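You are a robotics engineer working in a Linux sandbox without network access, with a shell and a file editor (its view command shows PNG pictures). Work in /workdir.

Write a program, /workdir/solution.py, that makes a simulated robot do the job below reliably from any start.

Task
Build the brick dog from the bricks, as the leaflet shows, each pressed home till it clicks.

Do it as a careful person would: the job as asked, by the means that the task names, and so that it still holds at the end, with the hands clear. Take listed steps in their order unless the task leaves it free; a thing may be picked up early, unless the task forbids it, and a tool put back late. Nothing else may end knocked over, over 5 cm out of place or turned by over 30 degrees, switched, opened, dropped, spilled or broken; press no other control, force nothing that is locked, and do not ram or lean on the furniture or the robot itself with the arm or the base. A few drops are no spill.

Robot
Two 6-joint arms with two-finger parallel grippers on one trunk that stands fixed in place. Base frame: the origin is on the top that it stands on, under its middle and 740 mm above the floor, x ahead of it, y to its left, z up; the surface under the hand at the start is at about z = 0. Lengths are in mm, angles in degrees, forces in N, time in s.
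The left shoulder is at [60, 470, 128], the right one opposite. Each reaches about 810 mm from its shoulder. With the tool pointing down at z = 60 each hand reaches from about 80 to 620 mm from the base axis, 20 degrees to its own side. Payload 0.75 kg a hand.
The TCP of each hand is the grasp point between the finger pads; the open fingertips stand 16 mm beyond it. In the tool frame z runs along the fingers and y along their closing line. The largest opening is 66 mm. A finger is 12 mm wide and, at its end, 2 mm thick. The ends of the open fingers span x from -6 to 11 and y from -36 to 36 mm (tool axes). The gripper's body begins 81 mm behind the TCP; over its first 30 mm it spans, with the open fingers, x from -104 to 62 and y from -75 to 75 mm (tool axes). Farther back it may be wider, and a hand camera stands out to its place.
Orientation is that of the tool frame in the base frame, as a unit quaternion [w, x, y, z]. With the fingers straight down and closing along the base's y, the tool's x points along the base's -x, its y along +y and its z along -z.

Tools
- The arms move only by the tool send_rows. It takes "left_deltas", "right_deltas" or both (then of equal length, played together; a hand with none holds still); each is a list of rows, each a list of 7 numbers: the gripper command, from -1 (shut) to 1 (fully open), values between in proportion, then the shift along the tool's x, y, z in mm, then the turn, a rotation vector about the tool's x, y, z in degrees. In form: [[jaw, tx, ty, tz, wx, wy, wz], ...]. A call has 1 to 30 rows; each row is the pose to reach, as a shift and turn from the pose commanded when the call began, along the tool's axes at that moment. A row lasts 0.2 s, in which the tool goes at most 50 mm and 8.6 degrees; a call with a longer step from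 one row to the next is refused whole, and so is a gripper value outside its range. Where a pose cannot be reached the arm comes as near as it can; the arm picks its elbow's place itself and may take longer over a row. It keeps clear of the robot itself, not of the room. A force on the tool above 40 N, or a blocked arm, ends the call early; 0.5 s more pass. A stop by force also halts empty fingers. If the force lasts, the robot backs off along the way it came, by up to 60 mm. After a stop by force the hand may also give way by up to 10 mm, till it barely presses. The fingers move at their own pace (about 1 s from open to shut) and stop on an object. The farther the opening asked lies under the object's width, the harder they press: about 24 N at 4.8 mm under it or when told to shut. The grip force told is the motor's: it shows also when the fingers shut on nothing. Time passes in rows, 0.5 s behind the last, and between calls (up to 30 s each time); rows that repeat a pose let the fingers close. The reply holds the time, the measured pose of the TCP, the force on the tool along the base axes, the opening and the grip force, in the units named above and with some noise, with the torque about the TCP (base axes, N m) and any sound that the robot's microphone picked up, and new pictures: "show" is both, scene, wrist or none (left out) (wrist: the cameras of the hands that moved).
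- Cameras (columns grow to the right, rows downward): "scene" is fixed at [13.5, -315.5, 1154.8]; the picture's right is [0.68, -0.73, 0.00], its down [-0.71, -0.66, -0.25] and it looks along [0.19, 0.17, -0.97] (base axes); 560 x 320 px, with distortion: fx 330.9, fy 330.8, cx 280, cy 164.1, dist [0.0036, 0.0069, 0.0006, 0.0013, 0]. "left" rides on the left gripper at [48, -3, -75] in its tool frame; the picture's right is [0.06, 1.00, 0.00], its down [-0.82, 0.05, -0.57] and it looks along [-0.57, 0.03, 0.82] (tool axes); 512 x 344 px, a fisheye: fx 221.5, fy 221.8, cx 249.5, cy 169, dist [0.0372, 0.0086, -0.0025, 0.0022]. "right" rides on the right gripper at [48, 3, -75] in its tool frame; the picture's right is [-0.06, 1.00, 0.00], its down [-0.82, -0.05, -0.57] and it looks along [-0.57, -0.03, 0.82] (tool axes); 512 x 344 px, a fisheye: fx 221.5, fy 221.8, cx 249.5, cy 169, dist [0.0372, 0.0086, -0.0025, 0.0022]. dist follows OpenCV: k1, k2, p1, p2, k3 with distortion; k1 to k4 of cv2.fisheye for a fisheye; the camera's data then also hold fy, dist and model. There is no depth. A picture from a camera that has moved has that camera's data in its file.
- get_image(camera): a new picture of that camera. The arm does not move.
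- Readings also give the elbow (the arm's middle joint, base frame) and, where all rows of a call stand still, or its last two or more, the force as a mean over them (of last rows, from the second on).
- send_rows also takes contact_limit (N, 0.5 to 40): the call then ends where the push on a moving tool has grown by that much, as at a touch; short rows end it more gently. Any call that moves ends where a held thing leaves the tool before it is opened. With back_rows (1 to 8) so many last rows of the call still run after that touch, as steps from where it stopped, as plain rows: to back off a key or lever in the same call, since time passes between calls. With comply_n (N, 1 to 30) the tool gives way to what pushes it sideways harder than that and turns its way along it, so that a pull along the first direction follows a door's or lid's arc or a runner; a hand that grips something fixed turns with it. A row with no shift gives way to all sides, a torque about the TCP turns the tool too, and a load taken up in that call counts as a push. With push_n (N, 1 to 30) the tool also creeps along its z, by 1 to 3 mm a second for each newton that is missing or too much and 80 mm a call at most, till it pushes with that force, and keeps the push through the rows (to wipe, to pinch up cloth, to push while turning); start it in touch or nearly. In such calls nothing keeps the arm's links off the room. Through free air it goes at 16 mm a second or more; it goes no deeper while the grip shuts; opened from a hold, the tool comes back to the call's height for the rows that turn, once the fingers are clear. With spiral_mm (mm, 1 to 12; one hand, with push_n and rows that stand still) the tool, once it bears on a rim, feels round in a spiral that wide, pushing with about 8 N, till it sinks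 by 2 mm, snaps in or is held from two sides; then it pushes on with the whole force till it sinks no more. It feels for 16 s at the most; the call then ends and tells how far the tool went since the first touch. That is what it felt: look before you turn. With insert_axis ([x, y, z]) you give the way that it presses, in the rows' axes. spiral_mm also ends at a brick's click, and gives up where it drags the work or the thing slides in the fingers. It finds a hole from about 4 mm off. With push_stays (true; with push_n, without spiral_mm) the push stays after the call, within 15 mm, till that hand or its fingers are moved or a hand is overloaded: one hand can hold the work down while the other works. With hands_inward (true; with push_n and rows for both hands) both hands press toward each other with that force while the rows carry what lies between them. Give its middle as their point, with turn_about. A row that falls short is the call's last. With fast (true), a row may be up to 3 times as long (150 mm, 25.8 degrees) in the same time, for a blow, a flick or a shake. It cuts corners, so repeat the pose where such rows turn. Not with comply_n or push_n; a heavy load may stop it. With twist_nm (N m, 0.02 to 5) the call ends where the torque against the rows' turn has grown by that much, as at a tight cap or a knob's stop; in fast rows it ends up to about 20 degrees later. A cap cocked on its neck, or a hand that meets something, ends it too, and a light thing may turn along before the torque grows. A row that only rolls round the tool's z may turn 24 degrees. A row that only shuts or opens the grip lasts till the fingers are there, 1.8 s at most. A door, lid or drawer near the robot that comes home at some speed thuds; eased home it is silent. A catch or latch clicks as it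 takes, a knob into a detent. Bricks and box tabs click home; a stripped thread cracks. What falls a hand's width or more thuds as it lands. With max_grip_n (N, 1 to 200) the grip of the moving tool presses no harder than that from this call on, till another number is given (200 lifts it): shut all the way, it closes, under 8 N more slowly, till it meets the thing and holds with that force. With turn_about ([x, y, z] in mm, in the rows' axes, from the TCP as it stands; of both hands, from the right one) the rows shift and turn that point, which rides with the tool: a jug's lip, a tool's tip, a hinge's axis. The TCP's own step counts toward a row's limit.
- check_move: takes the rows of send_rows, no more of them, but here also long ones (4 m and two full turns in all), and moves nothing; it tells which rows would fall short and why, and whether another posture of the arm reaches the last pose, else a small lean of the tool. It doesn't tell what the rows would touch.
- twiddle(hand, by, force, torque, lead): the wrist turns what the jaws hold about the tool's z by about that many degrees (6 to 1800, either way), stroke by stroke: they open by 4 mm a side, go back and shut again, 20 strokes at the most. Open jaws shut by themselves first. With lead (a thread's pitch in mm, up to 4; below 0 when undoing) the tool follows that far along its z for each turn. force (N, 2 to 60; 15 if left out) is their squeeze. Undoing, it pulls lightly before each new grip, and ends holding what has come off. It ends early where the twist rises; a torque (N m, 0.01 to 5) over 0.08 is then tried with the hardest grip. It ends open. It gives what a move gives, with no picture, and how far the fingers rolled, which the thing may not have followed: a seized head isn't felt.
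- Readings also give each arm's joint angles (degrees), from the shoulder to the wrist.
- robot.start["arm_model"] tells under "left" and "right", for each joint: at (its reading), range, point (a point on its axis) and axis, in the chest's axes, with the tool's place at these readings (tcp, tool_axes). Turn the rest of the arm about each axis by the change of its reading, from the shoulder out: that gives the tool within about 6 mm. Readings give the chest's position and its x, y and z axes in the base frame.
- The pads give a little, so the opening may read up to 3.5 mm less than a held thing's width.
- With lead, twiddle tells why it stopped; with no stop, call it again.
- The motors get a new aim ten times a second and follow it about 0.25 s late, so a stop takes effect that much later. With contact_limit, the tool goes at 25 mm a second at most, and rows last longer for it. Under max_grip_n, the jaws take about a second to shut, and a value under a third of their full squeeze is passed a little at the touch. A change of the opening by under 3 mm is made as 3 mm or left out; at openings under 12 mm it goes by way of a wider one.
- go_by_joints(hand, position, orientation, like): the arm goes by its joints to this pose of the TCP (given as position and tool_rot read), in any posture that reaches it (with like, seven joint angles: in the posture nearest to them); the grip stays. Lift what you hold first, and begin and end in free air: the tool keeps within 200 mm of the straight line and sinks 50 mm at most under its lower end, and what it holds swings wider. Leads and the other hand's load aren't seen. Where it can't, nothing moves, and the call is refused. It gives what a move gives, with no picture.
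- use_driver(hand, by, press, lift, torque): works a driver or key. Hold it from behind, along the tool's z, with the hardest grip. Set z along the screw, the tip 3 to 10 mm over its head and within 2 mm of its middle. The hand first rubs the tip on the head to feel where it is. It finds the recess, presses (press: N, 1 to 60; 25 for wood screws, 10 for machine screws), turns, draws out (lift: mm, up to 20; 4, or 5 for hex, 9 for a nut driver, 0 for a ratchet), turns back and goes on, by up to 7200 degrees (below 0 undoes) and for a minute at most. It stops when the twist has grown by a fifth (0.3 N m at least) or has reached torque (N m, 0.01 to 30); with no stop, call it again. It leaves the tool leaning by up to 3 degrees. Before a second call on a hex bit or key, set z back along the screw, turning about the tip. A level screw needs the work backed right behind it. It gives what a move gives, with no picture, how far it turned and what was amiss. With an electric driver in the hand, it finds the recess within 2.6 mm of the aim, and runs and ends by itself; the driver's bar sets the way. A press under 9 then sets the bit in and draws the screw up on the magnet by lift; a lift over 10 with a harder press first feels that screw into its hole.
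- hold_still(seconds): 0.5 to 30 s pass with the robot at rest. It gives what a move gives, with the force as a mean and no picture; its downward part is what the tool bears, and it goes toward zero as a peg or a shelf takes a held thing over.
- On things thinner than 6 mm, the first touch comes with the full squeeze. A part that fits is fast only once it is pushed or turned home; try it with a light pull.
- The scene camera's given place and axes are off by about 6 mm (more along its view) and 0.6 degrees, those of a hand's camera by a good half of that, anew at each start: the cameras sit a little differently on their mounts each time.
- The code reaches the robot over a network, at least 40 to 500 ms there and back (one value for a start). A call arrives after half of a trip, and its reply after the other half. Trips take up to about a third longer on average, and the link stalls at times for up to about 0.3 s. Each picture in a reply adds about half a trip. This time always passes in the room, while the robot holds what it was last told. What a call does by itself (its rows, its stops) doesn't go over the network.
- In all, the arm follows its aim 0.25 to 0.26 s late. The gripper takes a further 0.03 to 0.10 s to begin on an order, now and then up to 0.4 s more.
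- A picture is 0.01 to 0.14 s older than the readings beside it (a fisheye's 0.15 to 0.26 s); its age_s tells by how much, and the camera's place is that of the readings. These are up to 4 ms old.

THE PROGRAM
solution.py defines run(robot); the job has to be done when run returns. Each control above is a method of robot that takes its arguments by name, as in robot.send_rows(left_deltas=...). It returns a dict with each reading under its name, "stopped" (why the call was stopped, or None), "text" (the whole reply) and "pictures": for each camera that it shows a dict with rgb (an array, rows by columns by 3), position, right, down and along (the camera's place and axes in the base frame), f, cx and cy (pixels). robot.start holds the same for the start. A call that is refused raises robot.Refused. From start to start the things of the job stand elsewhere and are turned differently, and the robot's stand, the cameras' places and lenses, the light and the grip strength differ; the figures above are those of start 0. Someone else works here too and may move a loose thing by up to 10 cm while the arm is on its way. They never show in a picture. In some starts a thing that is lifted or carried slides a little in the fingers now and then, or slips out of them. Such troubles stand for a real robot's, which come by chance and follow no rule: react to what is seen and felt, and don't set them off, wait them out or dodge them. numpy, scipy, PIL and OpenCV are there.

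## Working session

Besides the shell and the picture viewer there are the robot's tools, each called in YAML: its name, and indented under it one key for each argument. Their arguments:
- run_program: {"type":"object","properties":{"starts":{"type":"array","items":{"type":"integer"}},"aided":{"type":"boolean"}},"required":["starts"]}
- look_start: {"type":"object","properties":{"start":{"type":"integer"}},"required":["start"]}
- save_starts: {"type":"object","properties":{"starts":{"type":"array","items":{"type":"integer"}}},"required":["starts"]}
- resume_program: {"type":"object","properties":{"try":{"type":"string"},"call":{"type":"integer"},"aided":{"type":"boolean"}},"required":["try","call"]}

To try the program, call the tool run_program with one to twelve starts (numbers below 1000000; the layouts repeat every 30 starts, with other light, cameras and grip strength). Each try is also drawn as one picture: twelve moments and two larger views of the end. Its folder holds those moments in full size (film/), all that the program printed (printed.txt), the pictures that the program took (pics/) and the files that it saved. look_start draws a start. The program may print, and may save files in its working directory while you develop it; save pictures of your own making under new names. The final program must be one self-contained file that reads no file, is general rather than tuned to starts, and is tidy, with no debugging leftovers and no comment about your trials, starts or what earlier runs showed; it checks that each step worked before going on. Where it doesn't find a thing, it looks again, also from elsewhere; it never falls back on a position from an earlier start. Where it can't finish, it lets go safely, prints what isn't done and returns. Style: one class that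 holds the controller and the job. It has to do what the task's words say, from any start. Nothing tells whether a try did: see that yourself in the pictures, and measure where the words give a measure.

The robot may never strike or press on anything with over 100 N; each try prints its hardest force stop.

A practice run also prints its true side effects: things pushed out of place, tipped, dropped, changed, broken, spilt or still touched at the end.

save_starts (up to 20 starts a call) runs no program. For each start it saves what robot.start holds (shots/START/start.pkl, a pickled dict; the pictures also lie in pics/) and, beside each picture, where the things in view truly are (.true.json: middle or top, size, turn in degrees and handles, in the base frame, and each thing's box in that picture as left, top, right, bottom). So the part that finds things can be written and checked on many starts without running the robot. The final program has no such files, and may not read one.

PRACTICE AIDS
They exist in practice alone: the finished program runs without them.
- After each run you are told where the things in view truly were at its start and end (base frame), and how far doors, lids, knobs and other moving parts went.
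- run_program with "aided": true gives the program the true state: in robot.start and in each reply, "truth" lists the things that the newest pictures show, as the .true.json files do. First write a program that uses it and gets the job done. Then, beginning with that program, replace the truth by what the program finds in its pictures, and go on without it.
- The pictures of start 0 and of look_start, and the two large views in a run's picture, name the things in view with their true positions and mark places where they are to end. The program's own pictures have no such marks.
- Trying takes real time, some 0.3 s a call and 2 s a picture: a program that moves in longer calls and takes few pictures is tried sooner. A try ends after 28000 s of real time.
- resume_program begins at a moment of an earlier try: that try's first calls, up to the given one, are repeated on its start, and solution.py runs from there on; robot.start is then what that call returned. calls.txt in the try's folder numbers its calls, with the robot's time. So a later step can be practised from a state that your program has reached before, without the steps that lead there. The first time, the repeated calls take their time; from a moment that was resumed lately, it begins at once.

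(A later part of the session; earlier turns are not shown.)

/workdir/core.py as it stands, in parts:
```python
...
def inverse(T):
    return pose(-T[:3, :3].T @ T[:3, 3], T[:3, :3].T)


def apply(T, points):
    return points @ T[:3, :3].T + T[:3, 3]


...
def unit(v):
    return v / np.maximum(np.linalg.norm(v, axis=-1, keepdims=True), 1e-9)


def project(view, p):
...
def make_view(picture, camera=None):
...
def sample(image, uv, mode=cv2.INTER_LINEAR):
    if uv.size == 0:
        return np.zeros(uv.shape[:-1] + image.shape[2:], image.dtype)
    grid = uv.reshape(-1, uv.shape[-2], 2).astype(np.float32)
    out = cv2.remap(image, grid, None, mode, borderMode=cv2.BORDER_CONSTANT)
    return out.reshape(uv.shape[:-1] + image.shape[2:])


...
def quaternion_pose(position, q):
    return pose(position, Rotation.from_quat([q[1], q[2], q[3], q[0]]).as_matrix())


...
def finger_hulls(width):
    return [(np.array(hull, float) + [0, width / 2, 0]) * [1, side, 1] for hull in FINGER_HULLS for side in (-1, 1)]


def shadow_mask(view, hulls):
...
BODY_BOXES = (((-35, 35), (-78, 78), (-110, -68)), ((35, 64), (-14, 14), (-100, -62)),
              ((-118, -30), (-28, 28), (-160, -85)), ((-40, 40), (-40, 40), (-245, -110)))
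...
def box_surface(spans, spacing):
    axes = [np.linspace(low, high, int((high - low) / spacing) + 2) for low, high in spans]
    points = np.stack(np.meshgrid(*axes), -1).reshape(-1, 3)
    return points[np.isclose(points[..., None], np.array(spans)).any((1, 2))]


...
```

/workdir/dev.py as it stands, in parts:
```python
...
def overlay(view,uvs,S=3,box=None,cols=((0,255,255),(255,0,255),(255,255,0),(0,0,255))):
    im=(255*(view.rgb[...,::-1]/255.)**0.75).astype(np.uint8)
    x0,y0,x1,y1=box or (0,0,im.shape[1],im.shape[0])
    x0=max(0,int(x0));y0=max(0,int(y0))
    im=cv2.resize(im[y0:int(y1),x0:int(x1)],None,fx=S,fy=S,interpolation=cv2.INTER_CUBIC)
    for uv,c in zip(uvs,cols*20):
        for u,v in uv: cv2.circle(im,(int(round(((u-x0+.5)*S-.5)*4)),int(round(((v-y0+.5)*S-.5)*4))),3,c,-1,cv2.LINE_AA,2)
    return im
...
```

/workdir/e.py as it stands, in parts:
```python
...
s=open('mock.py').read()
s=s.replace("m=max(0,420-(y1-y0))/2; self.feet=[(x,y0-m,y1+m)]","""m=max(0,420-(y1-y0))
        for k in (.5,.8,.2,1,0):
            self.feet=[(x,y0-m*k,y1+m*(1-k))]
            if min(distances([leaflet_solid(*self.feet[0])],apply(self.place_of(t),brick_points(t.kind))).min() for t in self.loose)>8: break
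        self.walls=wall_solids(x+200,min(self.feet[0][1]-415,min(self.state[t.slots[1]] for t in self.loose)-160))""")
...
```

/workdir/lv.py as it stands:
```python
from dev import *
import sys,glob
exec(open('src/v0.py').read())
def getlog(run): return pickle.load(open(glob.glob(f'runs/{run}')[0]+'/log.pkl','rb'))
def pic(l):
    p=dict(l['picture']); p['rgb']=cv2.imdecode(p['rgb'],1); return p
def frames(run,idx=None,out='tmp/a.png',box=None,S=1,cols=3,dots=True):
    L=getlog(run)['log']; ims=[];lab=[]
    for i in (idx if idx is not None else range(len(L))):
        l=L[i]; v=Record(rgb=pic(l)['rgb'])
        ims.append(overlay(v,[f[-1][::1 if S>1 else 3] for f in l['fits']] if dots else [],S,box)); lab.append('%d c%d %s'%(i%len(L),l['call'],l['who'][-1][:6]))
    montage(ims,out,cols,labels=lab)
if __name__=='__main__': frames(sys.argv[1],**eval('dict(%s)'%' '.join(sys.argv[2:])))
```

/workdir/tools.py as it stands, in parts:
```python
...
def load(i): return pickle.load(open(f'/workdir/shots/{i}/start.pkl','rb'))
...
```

```bash
cd /workdir && cat dd.py tr.py fr.py; python dd.py 029_start0 370 400; python dd.py 029_start4 850 900;  python dd.py 029_start4 985 1039
```

```text
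import sys,re
L=open('/workdir/runs/%s/dev.txt'%sys.argv[1]).read().split('\n'); a,b=int(sys.argv[2]),int(sys.argv[3]); last=None;n=0
for l in L:
    m=re.match(r'\[(\d+) ',l); c=int(m.group(1)) if m else c
    if a<=c<=b and "None ['stops so far" not in l and (len(sys.argv)<5 or re.search(sys.argv[4],l)):
        k=re.sub(r'^\[.*?\] ','',l)
        if k==last: n+=1; continue
        if n: print('   x',n+1)
        last=k;n=0; print(re.sub(r' +',' ',l)[:150])
from lv import *
run=sys.argv[1]; a,b=int(sys.argv[2]),int(sys.argv[3]); pat=sys.argv[4]
import re
for l in getlog(run)['log']:
    if a<=l['call']<=b and l['truth']:
        T=l['truth']; T=T if isinstance(T,list) else sum((v if isinstance(v,list) else v['things'] for v in T.values()),[])
        if len(sys.argv)>5: print(T[0]); break
        print(l['call'],l['who'][-1],'; '.join('%s %s %s'%(NAMES.get(t['name'],t['name']),np.round(t['centre'],1),{k:v for k,v in t.items() if k in('yaw','tilt')}) for t in T if re.search(pat,NAMES.get(t['name'],t['name']))))
from lv import *
run=sys.argv[1]; calls=eval(sys.argv[2]); kw=eval('dict(%s)'%' '.join(sys.argv[3:]))
L=getlog(run)['log']; idx=[i for i,l in enumerate(L) if l['call'] in calls]
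for i in idx: print(L[i]['call'],L[i]['who'][-2:],[(f[0],round(f[1],2),f[2]) for f in L[i]['fits']][:8])
frames(run,idx,**kw)
[381 637] plan orange 2x2 [545.87 264.35 -14.76] left cost 0.0/0.0 (0, 0, 0, 0) 
[388 661] reply ['stopped in row 6 (left hand): the force on the tool passed its limit at 41 N (the readings are from after the stop); the commanded p
[388 661] SETBACK a move was stopped
[856 1119] grip 0.48 182 [-0.19 -0.13 0.23 0.25 -1.38 -0.53]
[863 1141] grip 0.44 144 [-0.19 -0.04 0.27 0. -0.28 -0.01]
[863 1141] lying aside 1.26 above 2.34 [ 1.24 -0.23 2.34 -0.02 -0.12 -0.01] F -1.4 n 2 m 0.44 0.58
[869 1146] press 2/0.0 4/1.1 9/1.8 12/2.8 17/4.9 1/4.8 click
[870 1148] reply ['heard: pop']
[872 1156] TOP PRESS 13 standing [-0.2 -0.02 0.12 -0.07 0.61 -0.15]
[883 1173] press 10/0.0 19/0.0 22/0.1 28/0.1 34/0.1 38/0.1 -1/-0.0
[885 1180] TOP PRESS 14 standing [ 0.81 -0.18 -2.54 -0.58 0.61 -0.26]
[893 1203] reply ['heard: click']
[992 1420] lying aside 0.80 above 4.68 [ 0.42 0.68 4.7 -0.14 -0.14 0.25] F 2.9 n 5 m 0.61 0.53
[1006 1432] press 4/1.6 7/1.6 13/1.6 12/1.6 18/1.8 17/1.8 19/1.8 18/1.9 24/1.9 25/2.0 27/2.0 28/2.0 32/2.0 -2/2.1
[1007 1432] lying aside 1.03 above 2.76 [ 0.5 0.92 2.78 -0.22 -0.13 0.27] F -1.6 n 5 m 0.63 0.53
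[1008 1434] reply ['heard: thud']
[1010 1441] TOP PRESS 17 standing None
[1010 1441] SETBACK the black slope has come off again
[1010 1441] look at [ 172.62 -170.62] 170
[1011 1446] fallen? (array([ 71.54, -147.76, 16.44]), array([-0.94, -0.16, -0.3 , 16.92]), 0.66, np.float64(5.0))
[1011 1446] look at [ 71.54 -147.76] 101
[1012 1450] fallen? (array([ 63.69, -144.58, 7.82]), array([-0. , 0. , 1. , -1.78]), 0.59, np.float64(5.5))
[1012 1450] plan black slope [ 65.63 -143.01 38.26] right cost 0.0/0.0 (0, 0, 0, 0) 
[1028 1497] lying aside 0.72 above 6.68 [ 0.62 -0.11 6.73 -0.5 -0.36 0.58] F 1.8 n 4 m 0.59 0.52
[1035 1503] press 2/0.7 4/2.3 3/3.6 8/5.1 8/6.4 7/7.6 click -2/7.7
[1037 1507] DONE 17 black slope pushes 0 pops 0 asks 404
```

```bash
cd /workdir && python dd.py 029_start17 405 440;  python dd.py 029_start17 525 565; python dd.py 029_start17 780 850;python dd.py 029_start17 1060 1090; echo; python dd.py 029_start28 80 115;  python dd.py 029_start28 455 495; python dd.py 029_start28 515 545;python dd.py 029_start28 650 680
```

```text
[415 769] lying aside 0.52 above 4.96 [-0.11 0.5 4.96 -0.17 -0.18 0.07] F 0.3 n 5 m 0.72 0.61
[421 775] press 1/2.5 9/2.6 11/4.2 12/5.7 17/5.7 click -3/5.7
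[422 776] reply ['heard: pop']
[424 780] TOP PRESS 8 standing [ 0.33 -0.23 -1.27 -0.5 0.4 0. ]
[430 793] press 10/0.1 click 0/0.1
[431 795] DONE 8 orange 2x2 pushes 1 pops 1 asks 108
[531 936] plan orange slope [129.15 -1.78 0.25] left cost 30.6/26.1 (180, 24, -40, -10) 
[541 970] SETBACK the fingers missed the orange slope
[550 972] plan orange slope [128. -1.41 0.18] right cost 31.8/26.1 (180, 24, -40, -10) 
[560 1006] SETBACK the fingers missed the orange slope
[785 1359] plan white 2x4 [460.39 -75.65 -9.66] right cost 0.5/0.0 (180, 0, 0, 0) 
[793 1385] settle False 4 [ 1.75 -0.26 3.93 0.25 -0.28 0.19]
[793 1385] SETBACK the fingers do not get down beside the white 2x4
[802 1388] plan white 2x4 [460.39 -75.62 -9.7 ] right cost 0.7/0.4 (180, 0, 8, 0) 
[816 1428] lying aside 1.30 above 4.07 [-1.02 0.66 4.07 0.31 0.16 -0.23] F 2.7 n 3 m 0.66 0.57
[820 1438] lying aside 0.20 above 3.58 [ 0.16 -0.05 3.58 -0.05 0.01 0.1 ] F 1.6 n 2 m 0.66 0.53
[827 1445] press 8/0.3 14/1.0 15/2.7 22/3.4 26/3.4 33/3.4 -1/3.4
[828 1445] lying aside 0.32 above 0.57 [ 0.28 -0.02 0.57 0.13 -0.23 0.15] F -1.3 n 2 m 0.65 0.56
[831 1451] TOP PRESS 11 standing [-0.19 0.09 0.1 0.3 0.56 -0.03]
[843 1473] reply ['heard: click', 'stopped in row 1 (right hand): the force on the tool passed its limit at 40 N (the readings are from after the stop
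[844 1474] press 9/-0.0 14/0.0 21/0.0 28/0.1 35/0.1 -0/0.2 click -5/-0.7
[845 1476] DONE 11 white 2x4 pushes 1 pops 0 asks 292
[1066 1897] lying aside 0.58 above 4.68 [-0.41 0.41 4.61 -0.11 0.45 0.09] F 1.4 n 3 m 0.51 0.57
[1074 1905] reply ['heard: pop']
[1074 1905] press 1/1.6 3/1.7 2/3.1 7/3.2 9/4.9 13/5.0 12/5.2 click -0/5.3 pop
[1077 1913] TOP PRESS 15 standing [ 0.05 -0.18 0.11 -0.95 -0.51 -0.54]
[1086 1933] press 10/0.1 19/0.1 click 1/0.2
[1087 1935] DONE 17 black slope pushes 1 pops 1 asks 332


[92 216] lying aside 0.57 above 3.77 [-0.23 0.5 3.77 0.02 0.16 -0.12] F 3.2 n 2 m 0.65 0.61
[97 222] reply ['heard: pop']
[97 222] press 7/1.2 11/1.4 14/4.3 18/4.4 click -1/4.3 pop
[100 227] TOP PRESS 2 standing [ 0.22 0.09 -0.44 0.83 0.29 -0.39]
[105 237] press 7/-0.0 click -1/-0.0
[106 239] DONE 2 red round pushes 1 pops 1 asks 8
[110 239] plan orange 2x2 [ 452.72 -266.6 17.41] right cost 0.1/0.0 (90, 0, 0, 0) 
[467 1044] lying aside 0.33 above 4.90 [ 0.2 -0.25 4.9 -0.24 0.24 -0.07] F 3.5 n 4 m 0.75 0.57
[470 1048] press 6/2.7 7/5.4 click -4/5.4
[471 1050] reply ['heard: pop']
[473 1054] TOP PRESS 12 standing [-0.18 -0.1 0.04 0.39 0.33 -0.12]
[479 1072] reply ['heard: click']
[489 1084] reply ['stopped in row 1 (right hand): the force on the tool passed its limit at 44 N (the readings are from after the stop); the commanded
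[490 1085] press 8/0.2 15/0.2 17/0.2 22/0.3 30/0.4 36/0.4 37/0.4 3/0.2 -5/0.1
[491 1087] DONE 12 white 1x2 pushes 1 pops 1 asks 53
[491 1087] plan orange 2x4 [ 465.03 -195.23 33.95] right cost 0.7/0.4 (0, 0, -8, 0) 
[517 1150] press 6/1.6 12/1.6 17/1.6 2/1.6
[518 1150] lying aside 0.31 above 3.55 [-0.07 0.23 3.55 0.06 -0.19 0.16] F 1.5 n 4 m 0.55 0.57
[526 1158] press 1/0.0 12/-0.0 15/0.1 17/0.1 20/0.1 28/0.1 32/0.2 2/0.1
[527 1158] lying aside 0.30 above 3.55 [-0.24 0.1 3.55 0.21 -0.33 0.11] F 1.6 n 4 m 0.56 0.57
[530 1165] TOP PRESS 13 standing [ 0.88 0.06 3.27 0.06 -0.35 -0.25]
[539 1182] press 5/1.6 8/3.8 19/5.1 click 6/5.0
[540 1184] DONE 13 orange 2x4 pushes 1 pops 0 asks 53
[540 1184] plan black round [ 273.33 -677.95 -28.06] right cost 0.1/0.0 (0, 0, 0, 0) 
[654 1475] grip 0.46 160 [ 0.51 -0.06 -0.71 0.21 1.79 -0.04]
[658 1488] lying aside 0.42 above 4.50 [-0.32 -0.18 4.43 -0.25 0.49 0.26] F -1.9 n 3 m 0.55 0.56
[665 1494] reply ['heard: pop']
[665 1494] press -2/2.1 2/2.1 6/2.3 8/3.6 7/4.9 14/5.5 click -3/5.4 pop
[668 1502] TOP PRESS 15 standing [-0.18 -0.27 0.2 -1.17 0.21 -0.43]
[674 1514] press 8/0.3 click 6/0.2
[675 1516] DONE 17 black slope pushes 1 pops 1 asks 53
```

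```bash
cd /workdir && python dd.py 029_start0 330 420 | grep -v lying; python tr.py 029_start0 380 400 "orange 2x2|slope"; python fr.py 029_start0 "range(381,392)" "S=1,dots=True"; echo; python dd.py 029_start17 430 780 | grep -v "lying\|press\|grip"
```

```text
[347 623] press 6/0.5 10/0.6 16/1.0 14/3.3 20/3.8 25/4.1 click 2/3.9
[349 627] DONE 7 black 2x3 pushes 0 pops 0 asks 76
[361 627] plan orange 2x2 [ 154.46 -353.86 25.45] right cost 0.9/0.4 (0, 0, 8, 0) 
[381 637] plan orange 2x2 [545.87 264.35 -14.76] left cost 0.0/0.0 (0, 0, 0, 0) 
[388 661] reply ['stopped in row 6 (left hand): the force on the tool passed its limit at 41 N (the readings are from after the stop); the commanded p
[388 661] SETBACK a move was stopped
[420 663] plan orange 2x2 [543.83 264.61 -14.73] left cost 0.1/0.0 (270, 0, 0, 0) 
383 scan orange 2x2 [ 161. -353.   12.] {'yaw': -154.0, 'tilt': 0}; orange 2x2 [ 298. -178.   37.] {'yaw': 89.0, 'tilt': 0}; orange 2x2 [ 296. -274.   37.] {'yaw': 179.0, 'tilt': 0}; orange slope [240. 117.  12.] {'yaw': 65.0, 'tilt': 0}
384 scan orange 2x2 [ 161. -353.   12.] {'yaw': -154.0, 'tilt': 0}; orange 2x2 [ 298. -178.   37.] {'yaw': 89.0, 'tilt': 0}; orange 2x2 [ 296. -274.   37.] {'yaw': 179.0, 'tilt': 0}; orange slope [240. 117.  12.] {'yaw': 65.0, 'tilt': 0}
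386 pick orange 2x2 [ 161. -353.   12.] {'yaw': -154.0, 'tilt': 0}; orange 2x2 [ 298. -178.   37.] {'yaw': 89.0, 'tilt': 0}; orange 2x2 [ 296. -274.   37.] {'yaw': 179.0, 'tilt': 0}; orange slope [240. 117.  12.] {'yaw': 65.0, 'tilt': 0}
383 ['approach', 'scan'] [('black slope', 0.81, 182), ('orange 2x2', 0.78, 223)]
384 ['approach', 'scan'] [('black slope', 0.71, 179), ('orange 2x2', 0.78, 224)]
386 ['advance', 'pick'] [('orange 2x2', 0.76, 224)]

[431 795] DONE 8 orange 2x2 pushes 1 pops 1 asks 108
[447 795] plan blue plate [ 179.47 -535.7 79.24] right cost 3.4/2.8 (270, 0, 16, 0) 
[454 818] put down blue plate 
[459 832] at [ 309.55 -473.42 56.05]
[467 832] plan blue plate [ 310.03 -479.18 149.93] right cost 0.1/0.0 (180, 0, 0, 0) 
[488 880] DONE 9 blue plate pushes 0 pops 0 asks 132
[496 880] plan orange slope [ 70.99 161.12 -105.05] left cost 0.0/0.0 (0, 0, 0, 0) 
[504 904] put down orange slope 
[510 920] at [126.6 2.47 59.26]
[518 920] plan orange slope [129.21 0.05 -0.09] right cost 0.1/0.0 (0, 0, 0, 0) 
[531 936] plan orange slope [129.15 -1.78 0.25] left cost 30.6/26.1 (180, 24, -40, -10) 
[541 970] SETBACK the fingers missed the orange slope
[550 972] plan orange slope [128. -1.41 0.18] right cost 31.8/26.1 (180, 24, -40, -10) 
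[560 1006] SETBACK the fingers missed the orange slope
[569 1008] plan orange slope [127.7 -1.81 0.4 ] left cost 34.8/31.0 (180, 24, -48, -10) 
[579 1043] SETBACK the fingers missed the orange slope
[588 1045] look at [127.73 -0. ] 140
[592 1064] SETBACK there is no way to grasp the orange slope
[600 1064] plan orange slope [127.74 0.56 2.33] right cost 0.1/0.0 (0, 0, 0, 0) 
[610 1073] plan orange slope [127.71 0.8 2.63] left cost 26.5/22.1 (0, 24, 32, 10) 
[622 1092] plan orange slope [127.62 0.69 2.55] left cost 30.1/26.1 (180, 24, -40, -10) 
[630 1118] SETBACK the fingers missed the orange slope
[639 1120] plan orange slope [127.02 0.67 3.13] right cost 0.5/0.4 (0, 0, 8, 0) 
[652 1138] look at [127.82 1.18] 140
[656 1156] SETBACK there is no way to grasp the orange slope
[664 1156] look at [127.86 1.21] 140
[665 1165] SETBACK there is no way to grasp the orange slope
[673 1165] plan orange slope [127.89 1.28 4.75] left cost 35.6/31.0 (180, 24, -48, -10) 
[681 1192] SETBACK the fingers missed the orange slope
[690 1194] plan orange slope [127.74 1.59 6.75] left cost 30.5/26.1 (180, 24, -40, -10) 
[697 1216] SETBACK the fingers missed the orange slope
[706 1218] look at [128.01 1.21] 140
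[708 1233] SETBACK there is no way to grasp the orange slope
[716 1233] plan orange slope [128.48 0.46 8.6 ] right cost 0.0/0.0 (0, 0, 0, 0) 
[728 1249] plan orange slope [128.41 0.73 9.31] left cost 23.2/19.0 (0, 24, 24, 10) 
[737 1280] put down orange slope 
[742 1295] settle False 3 [ 0.04 0.9 -1.62 0.25 -0.15 0.02]
[744 1298] at [131.21 1.39 61.62]
[752 1298] plan orange slope [129.9 -1.01 29.98] right cost 0.0/0.0 (0, 0, 0, 0) 
[777 1359] DONE 10 orange slope pushes 0 pops 0 asks 276
```

View /workdir/tmp/a.png

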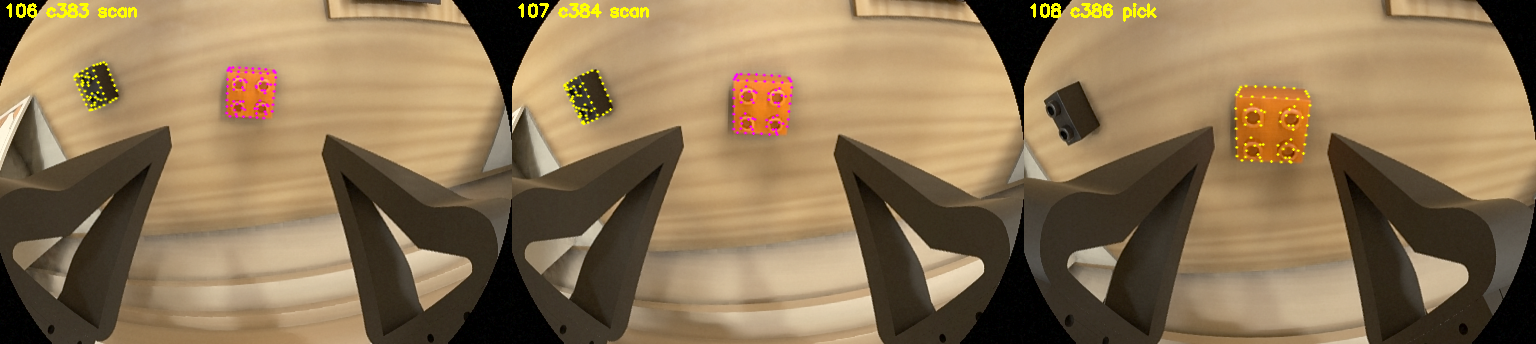

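```bash
cd /workdir && ls runs/029_start0 | head; sed -n 383,392p runs/029_start0/calls.txt | cut -c1-300; cat > prof.py <<'E'
"""photo-consistency profile of the far wall (constant along y)"""
from lv import *
from core import *
run=sys.argv[1]; y0,y1=eval(sys.argv[2]); L=getlog(run)['log']; V=[]
X=np.arange(600,800,1.); Z=np.arange(260,-20,-1.)
S=[]
for l in L:
    c=l['camera'][:3,3]
    if abs(c[1]-(y0+y1)/2)>260 or c[0]<250: continue
    v=make_view(pic(l),l['camera']); ok=(v.usable&(cv2.dilate(shadow_mask(v,[apply(l['tool'],h) for h in finger_hulls(l['width'])]),np.ones((25,25)))==0)).astype(np.float32)
    g=v.rgb.astype(np.float32).mean(2); acc=0;n=0
    for y in np.linspace(y0,y1,5):
        P=np.stack(np.broadcast_arrays(X[None],y,Z[:,None]),-1); uv=project(v,apply(inverse(v.camera),P)); o=sample(ok,uv); acc=acc+sample(g,uv)*o; n=n+o
    im=acc/np.maximum(n,1e-3); 
    if (n>.9).mean()>.3: S.append((l['call'],c.round(),np.where(n>.9,im,0)))
S=S[:12]; print([(s[0],s[1]) for s in S])
ims=[cv2.resize(np.clip(s[2]*1.3,0,255).astype(np.uint8),None,fx=1.5,fy=1.5) for s in S]
for im in ims:
    for x in (650,700,750): im[::6,int((x-600)*1.5)]=255
    for z in (0,100,200): im[int((260-z)*1.5),::6]=255
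while len(ims)%6: ims.append(ims[0]*0)
cv2.imwrite('tmp/a.png',np.vstack([np.hstack(ims[k:k+6]) for k in range(0,len(ims),6)]))
E
python prof.py 029_start0 "(220,330)"
```

```text
calls.txt
dev.txt
film
film.png
log.pkl
pics
printed.txt
snaps.pkl
solution.py
383 647.9 s send_rows
384 650.2 s send_rows
385 651.8 s send_rows
386 654.9 s send_rows
387 658.9 s send_rows
388 660.6 s send_rows
389 662.8 s send_rows
390 663.2 s check_move
391 663.4 s check_move
392 663.5 s check_move
[(19, array([263., 108., 269.])), (24, array([261., 339., 276.])), (383, array([503., 272., 168.])), (384, array([502., 273., 140.])), (386, array([502., 274., 111.])), (423, array([552., 306., 177.])), (585, array([257., 122., 169.])), (586, array([260., 121., 142.])), (778, array([297.,  17., 180.])), (779, array([298.,  16., 141.])), (781, array([299.,  15., 112.]))]
```

View /workdir/tmp/a.png

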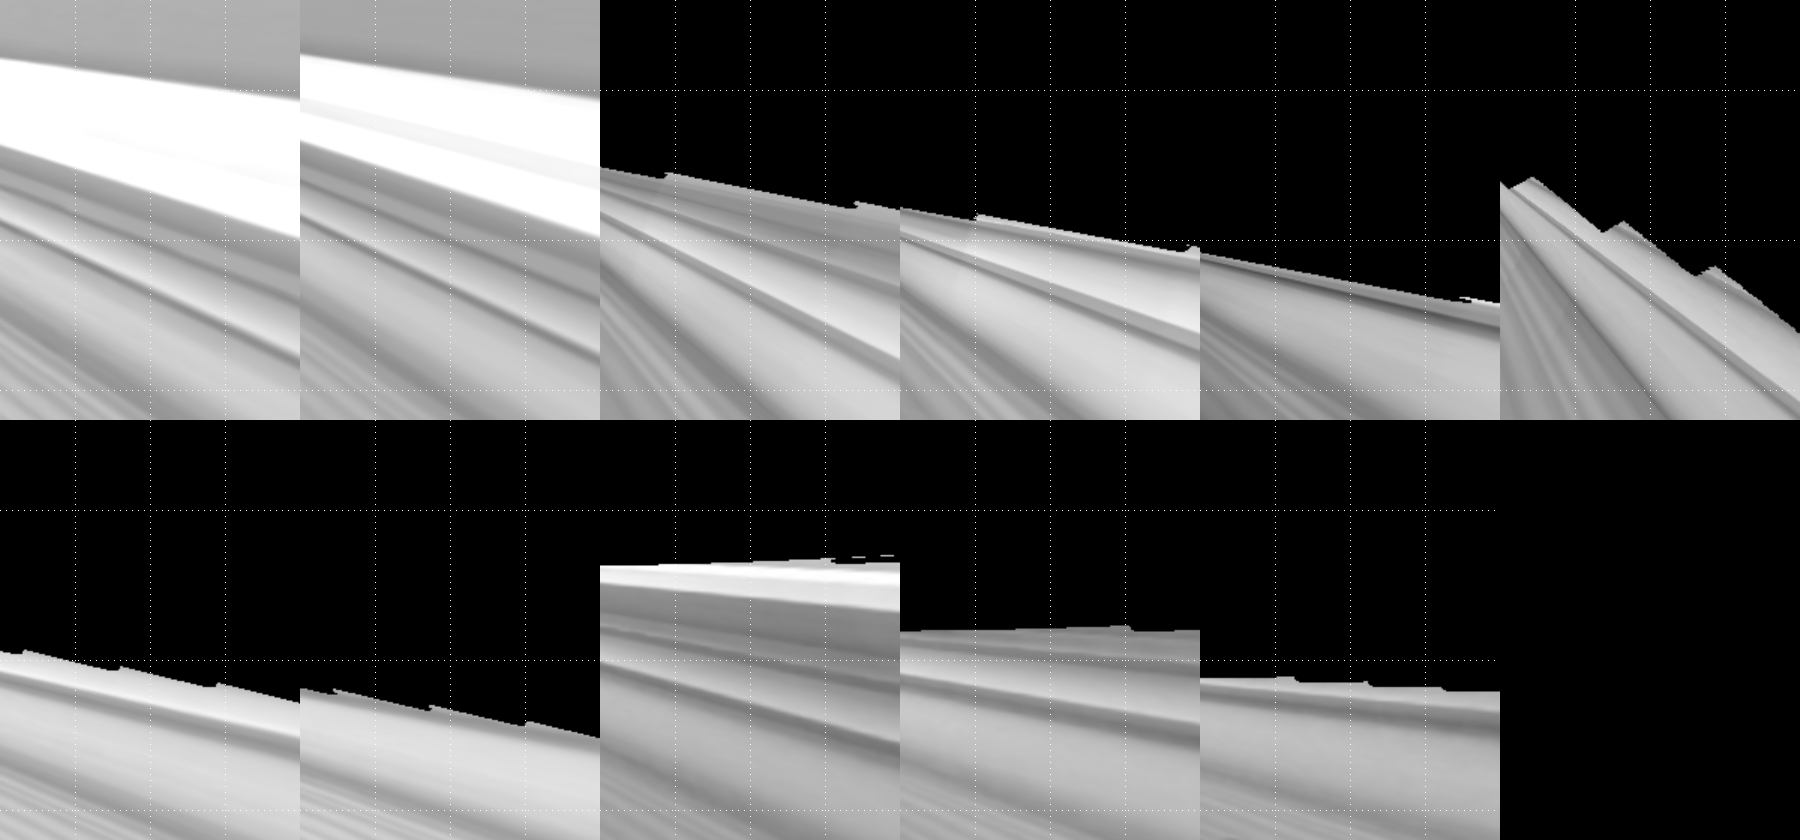

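```bash
cd /workdir && cat > prof.py <<'E'
"""rays of the walls' edges in a cross-section"""
from lv import *
from core import *
ims=[]
for run,start,axis,edge,(a,b),calls in (('029_start0',0,0,695,(220,330),None),('029_start4',4,0,745,(-600,-450),None),('029_start0',0,1,-790,(250,450),None),('029_start8',8,1,-655,(250,450),None)):
    L=getlog(run)['log']; sg=np.sign(edge); X=edge+sg*np.arange(-100,100,.5); Z=np.arange(260,-20,-.5); V=[]
    v=make_view(load(start)['pictures']['scene']); V.append((v,v.usable.astype(np.float32)))
    C=[]
    for l in L[:400]:
        v=Record(camera=l['camera']); c=l['camera'][:3,3]
        if abs(c[1-axis]-(a+b)/2)>260 or abs(c[axis]-edge)>480: continue
        v=make_view(pic(l),l['camera']); ok=(v.usable&(cv2.dilate(shadow_mask(v,[apply(l['tool'],h) for h in finger_hulls(l['width'])]),np.ones((25,25)))==0)).astype(np.float32)
        p=np.zeros(3); p[axis]=edge-sg*30; p[1-axis]=(a+b)/2; p[2]=150
        if sample(ok,project(v,apply(inverse(v.camera),p[None])))[0]>.9: C.append((v,ok))
    C.sort(key=lambda t:-t[0].camera[2,3]); V+=C[:1]+C[1:][-1:]; chans=[]
    for v,ok in V:
        g=v.rgb.astype(np.float32).mean(2); acc=0;n=0
        for y in np.linspace(a,b,15):
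            P=np.stack(np.broadcast_arrays(*((X[None],y) if axis==0 else (y,X[None])),Z[:,None]),-1); uv=project(v,apply(inverse(v.camera),P)); o=sample(ok,uv); acc=acc+sample(g,uv)*o; n=n+o
        im=np.clip(acc/np.maximum(n,1e-3),0,255).astype(np.uint8); im[::6,100::100]=255; im[120::200,::6]=255; chans.append(cv2.resize(im,None,fx=.8,fy=.8)); print(run,axis,v.camera[:3,3])
    ims.append(np.hstack((chans+[chans[0]*0]*3)[:3]))
cv2.imwrite('tmp/a.png',np.vstack([np.hstack(ims[:2]),np.hstack(ims[2:])]))
E
python prof.py
```

```text
029_start0 0 [  13.5 -315.5 1154.8]
029_start0 0 [230.43 107.65 291.32]
029_start0 0 [297.36  16.77 179.74]
029_start4 0 [  44.4   40.4 1182.8]
029_start4 0 [ 265.68 -498.4   278.08]
029_start0 1 [  13.5 -315.5 1154.8]
029_start0 1 [ 257.14 -499.02  283.35]
029_start8 1 [ -93.8 -249.8 1083.2]
029_start8 1 [ 257.12 -496.06  283.08]
```

View /workdir/tmp/a.png

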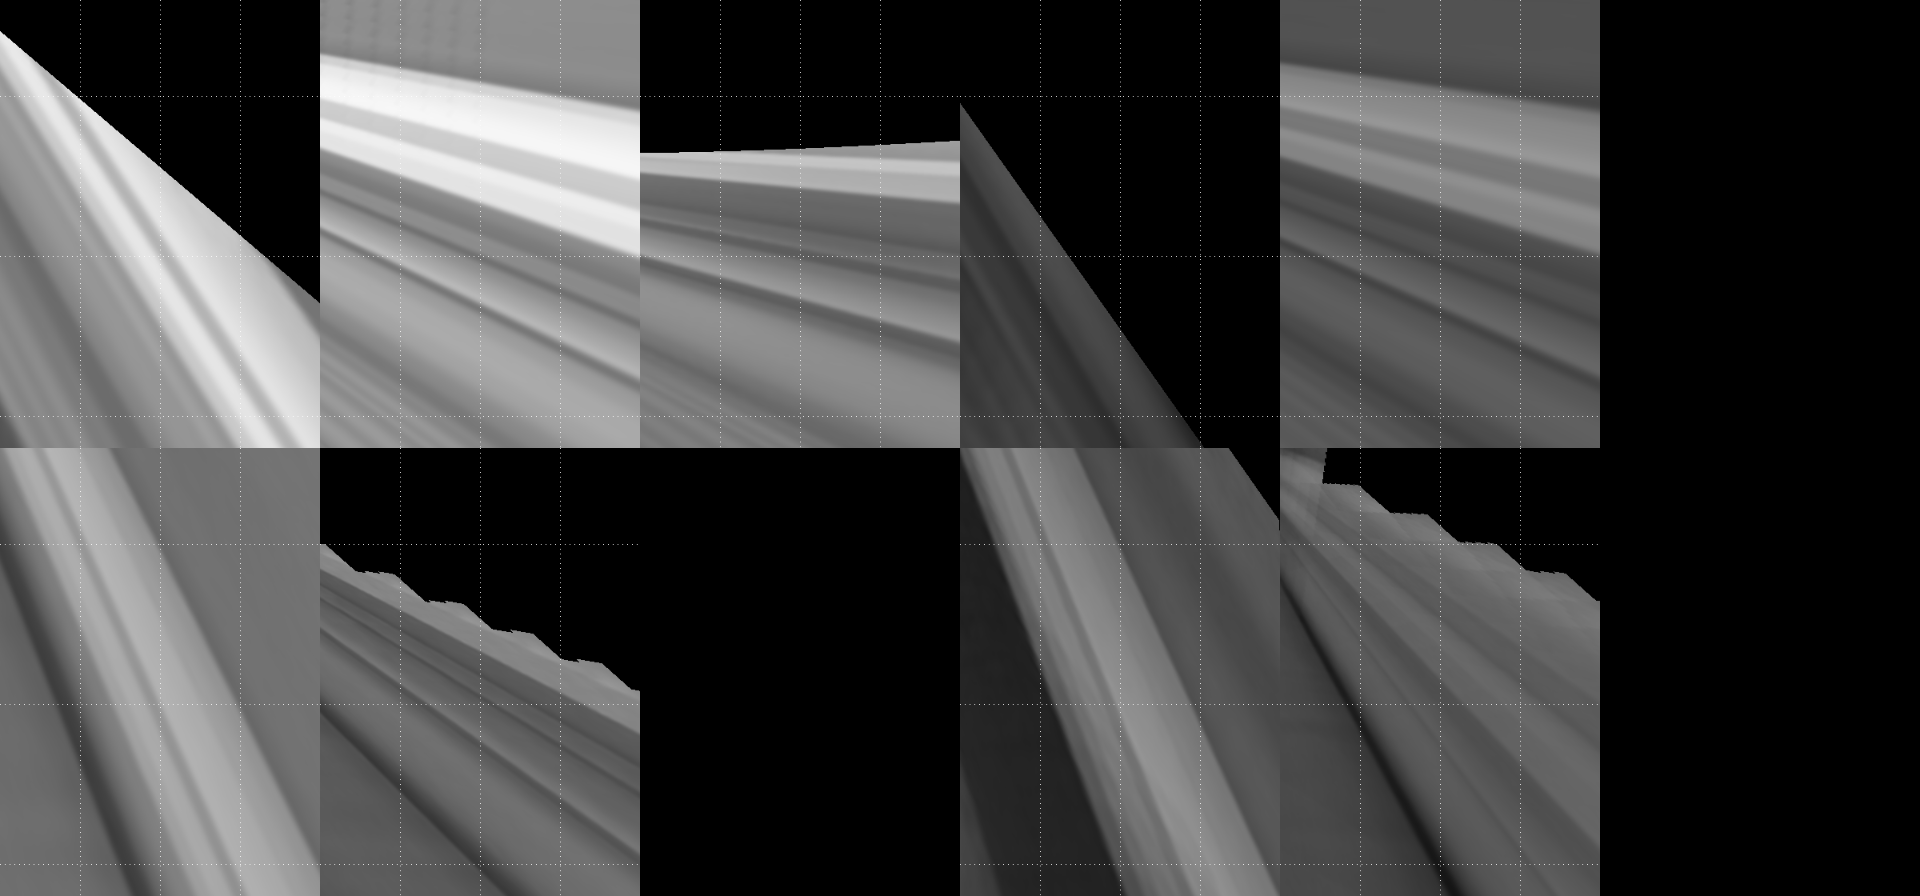

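```bash
cd /workdir && cat > hv.py <<'E'
from dev import *
from core import *
ims=[]
for i in range(30):
    s=load(i); v=make_view(s['pictures']['scene'])
    for h in ('left','right'):
        T=quaternion_pose(s[h+'_position'],s[h+'_tool_rot']); d=inverse(T)@v.camera; side=abs(unit(d[:3,3])[1])
        c=project(v,apply(inverse(v.camera)@T,np.array([[-30,0,-110.]])))[0]
        if not(60<c[0]<500 and 60<c[1]<260): continue
        E=[]
        for sp in BODY_BOXES:
            P=box_surface(sp,5); P=P[np.isclose(P[...,None],np.array(sp)).any(2).sum(1)>1]; E.append(project(v,apply(inverse(v.camera)@T,P)))
        r=150*330/np.linalg.norm(d[:3,3]+[0,0,110]); box=(c[0]-r,c[1]-r,c[0]+r,c[1]+r)
        ims.append((side,cv2.resize(overlay(v,E,S=4,box=box),(440,440))))
ims=[m for _,m in sorted(ims,key=lambda t:-t[0])[:8]]
cv2.imwrite('tmp/a.png',np.vstack([np.hstack(ims[:4]),np.hstack(ims[4:])]))
E
python hv.py
```

```text
(no output)
```

View /workdir/tmp/a.png

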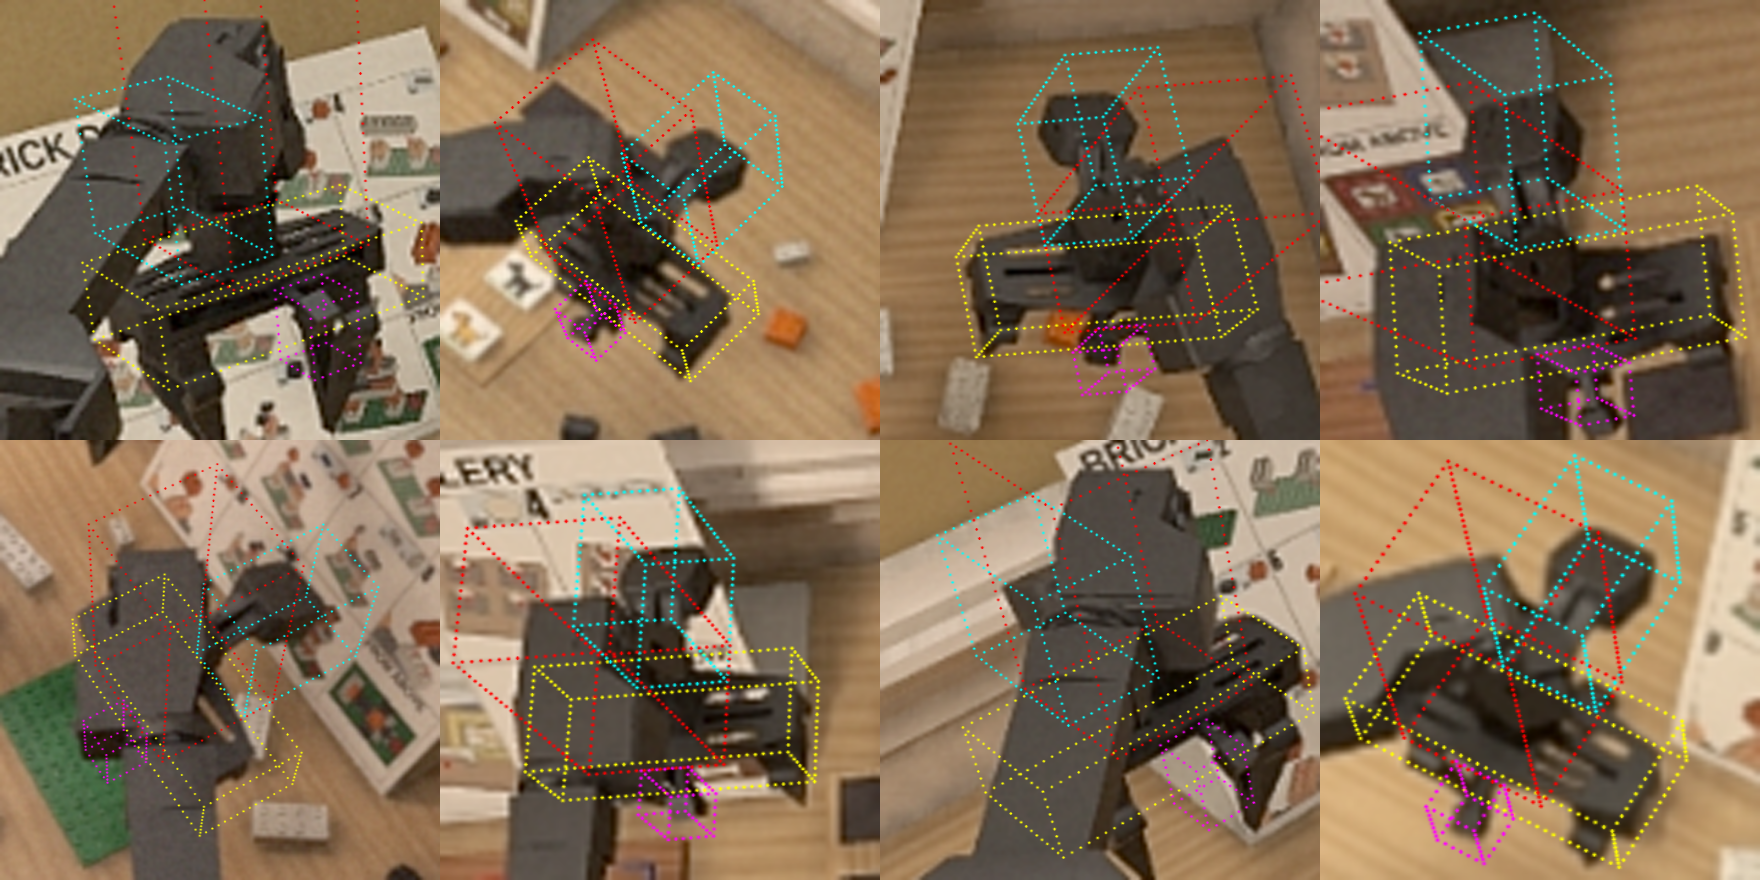

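```bash
cd /workdir && cat > solution.py <<'E'
def run(robot):
    print(robot.start['text'])
    for c in ('scene','left','right'): robot.get_image(camera=c)
E
python - <<'E'
from lv import *
for l in getlog('029_start0')['log']:
    if 383<=l['call']<=392: print(l['call'],l['tool'][:3].ravel(),l['q'],l['picture']['position'],l['width'])
for l in getlog('029_start17')['log']:
    if 785<=l['call']<=810: print(l['call'],l['tool'][:3].ravel(),l['q'],l['picture']['position'],l['width'])
E
```

```text
383 [ -0.97   0.26  -0.01 545.91   0.26   0.97   0.   263.75   0.01   0.    -1.   101.89] [21.35 37.93 57.41  3.87 85.61 11.07] [501.6 275.5 176.7] 65.9
384 [ -0.97   0.26   0.01 546.18   0.26   0.97  -0.   263.49  -0.01   0.    -1.    74.95] [21.3  37.97 62.51  3.84 79.79 10.78] [499.6 276.4 149.4] 65.9
386 [ -0.97   0.26  -0.   546.3    0.26   0.97   0.   264.29   0.     0.    -1.    45.79] [21.26 39.73 65.03  3.77 75.9  10.83] [499.9 277.  120.2] 49.0
786 [  0.99  -0.17  -0.   456.4   -0.17  -0.99  -0.   -74.83  -0.     0.    -1.   102.78] [  46.66   47.79   39.37   -2.33   94.08 -122.5 ] [493.1 -78.6 176.4] 65.9
787 [  0.99  -0.17   0.   457.81  -0.17  -0.99  -0.   -72.85   0.     0.    -1.    74.23] [  46.71   48.24   43.86   -2.3    88.73 -122.71] [494.6 -76.4 148.5] 65.9
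789 [  0.99  -0.17  -0.   456.92  -0.17  -0.99  -0.   -73.73  -0.     0.    -1.    44.27] [  46.72   48.87   48.52   -2.27   83.76 -122.73] [493.5 -76.9 117.9] 48.9
803 [  0.98  -0.17   0.13 454.14  -0.17  -0.99  -0.03 -73.92   0.13   0.01  -0.99 101.34] [  49.23   42.49   49.74   -8.85   84.9  -119.77] [481.  -74.8 181.6] 65.9
804 [  0.98  -0.17   0.14 455.68  -0.16  -0.99  -0.02 -72.79   0.14  -0.    -0.99  74.95] [  49.22   42.8    54.13   -9.03   79.35 -119.19] [481.5 -74.  156. ] 65.9
806 [  0.98  -0.17   0.13 455.88  -0.17  -0.98  -0.03 -73.88   0.14   0.    -0.99  43.85] [  49.12   44.41   57.21   -9.11   75.2  -118.24] [482.1 -75.3 124.5] 48.9
809 [  0.98  -0.17   0.13 453.64  -0.16  -0.99  -0.04 -75.54   0.13   0.01  -0.99  47.52] [  49.25   44.11   57.07   -9.28   76.32 -118.66] [480.4 -75.9 128.1] 30.5
810 [  -0.09   -1.     -0.02  304.31   -0.98    0.09   -0.15 -148.26    0.15    0.01   -0.99  166.63] [ 56.68  15.17  82.28  -6.41  91.19 -26.98] [ 290.8 -177.2  248.7] 30.5
```

resume_program:
  try: "029_start0"
  call: 388
  aided: true

```text
start 0: the program ran to its end; ended at 661 s after 3 calls; force stops 1, the hardest at 41 N; side effects: none; picture: runs/030_start0/film.png
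truly, at the start (base frame, mm): green base plate middle [302.0, -206.0, 5.0], turned 89.0 degrees; white two-by-four brick middle [417.0, -166.0, 12.0], turned 79.0 degrees; white two-by-four brick middle [180.0, -271.0, 12.0], turned 28.0 degrees; red round brick middle [248.0, -575.0, 12.0], turned -33.0 degrees; orange two-by-two brick middle [161.0, -353.0, 12.0], turned -154.0 degrees; orange two-by-two brick middle [300.0, -417.0, 12.0], turned 51.0 degrees; white two-by-eight brick middle [100.0, -116.0, 12.0], turned 19.0 degrees; orange two-by-two brick middle [314.0, -637.0, 12.0], turned -177.0 degrees; black two-by-three brick middle [162.0, 131.0, 12.0], turned 53.0 degrees; orange two-by-three brick middle [327.0, -61.0, 12.0], turned 41.0 degrees; orange two-by-two sloped brick middle [240.0, 117.0, 12.0], turned 65.0 degrees; blue two-by-three building plate middle [389.0, -401.0, 5.0], turned -170.0 degrees; white one-by-two brick middle [303.0, 122.0, 12.0], turned -92.0 degrees; white two-by-four brick middle [423.0, -288.0, 12.0], turned -121.0 degrees; orange two-by-four brick middle [282.0, 270.0, 12.0], turned 83.0 degrees; black round plate middle [178.0, -500.0, 5.0], turned 95.0 degrees
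truly, at the end (base frame, mm): green base plate middle [298.0, -210.0, 5.0], turned 89.0 degrees; white two-by-four brick middle [417.0, -166.0, 12.0], turned 79.0 degrees; white two-by-four brick middle [298.0, -178.0, 18.0], turned -1.0 degrees; red round brick middle [299.0, -130.0, 18.0], turned 89.0 degrees; orange two-by-two brick middle [161.0, -353.0, 12.0], turned -154.0 degrees; orange two-by-two brick middle [298.0, -178.0, 37.0], turned 89.0 degrees; white two-by-eight brick middle [297.0, -226.0, 57.0], turned 89.0 degrees; orange two-by-two brick middle [296.0, -274.0, 37.0], turned 179.0 degrees; black two-by-three brick middle [297.0, -234.0, 76.0], turned 89.0 degrees; orange two-by-three brick middle [298.0, -186.0, 76.0], turned 89.0 degrees; orange two-by-two sloped brick middle [240.0, 117.0, 12.0], turned 65.0 degrees; blue two-by-three building plate middle [389.0, -401.0, 5.0], turned -170.0 degrees; white one-by-two brick middle [303.0, 122.0, 12.0], turned -92.0 degrees; white two-by-four brick middle [296.0, -274.0, 18.0], turned 179.0 degrees; orange two-by-four brick middle [282.0, 270.0, 12.0], turned 83.0 degrees; black round plate middle [178.0, -500.0, 5.0], turned 95.0 degrees
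t: 660.6
left_position: [548.3, 261.4, 40.2]
left_tool_rot: [0.003, 0.058, 0.998, -0.032]
left_wrist_force: [6.1, -3.1, 2.7]
left_torque: [0.13, -0.13, 0.04]
left_grip_width: 49.0
left_grasp_force: 0.1
left_joint angles: [21.8, 39.6, 0.0, 66.2, 3.6, 72.9, 14.2]
left_elbow: [279.9, 382.0, 320.8]
right_position: [284.4, -445.1, 227.9]
right_tool_rot: [0.015, 0.022, 0.999, 0.017]
right_wrist_force: [0.9, 0.3, 1.1]
right_torque: [0.01, 0.1, 0.03]
right_grip_width: 65.9
right_grasp_force: 0.1
right_joint angles: [4.8, -26.6, 0.0, 115.7, 1.7, 88.9, 7.3]
right_elbow: [-20.9, -477.0, 423.0]
left joints allow a turn about the tool's z of: [190.0, -160.0]
chest position: [-0.0, 0.1, 128.0]
chest axes: [[1.0, -0.0001, 0.0], [0.0001, 1.0, 0.0], [0.0, 0.0, 1.0]]
stops so far: 1, the hardest at 41 N
stopped in row 6 (left hand): the force on the tool passed its limit at 41 N (the readings are from after the stop); the commanded pose is now the measured one
```

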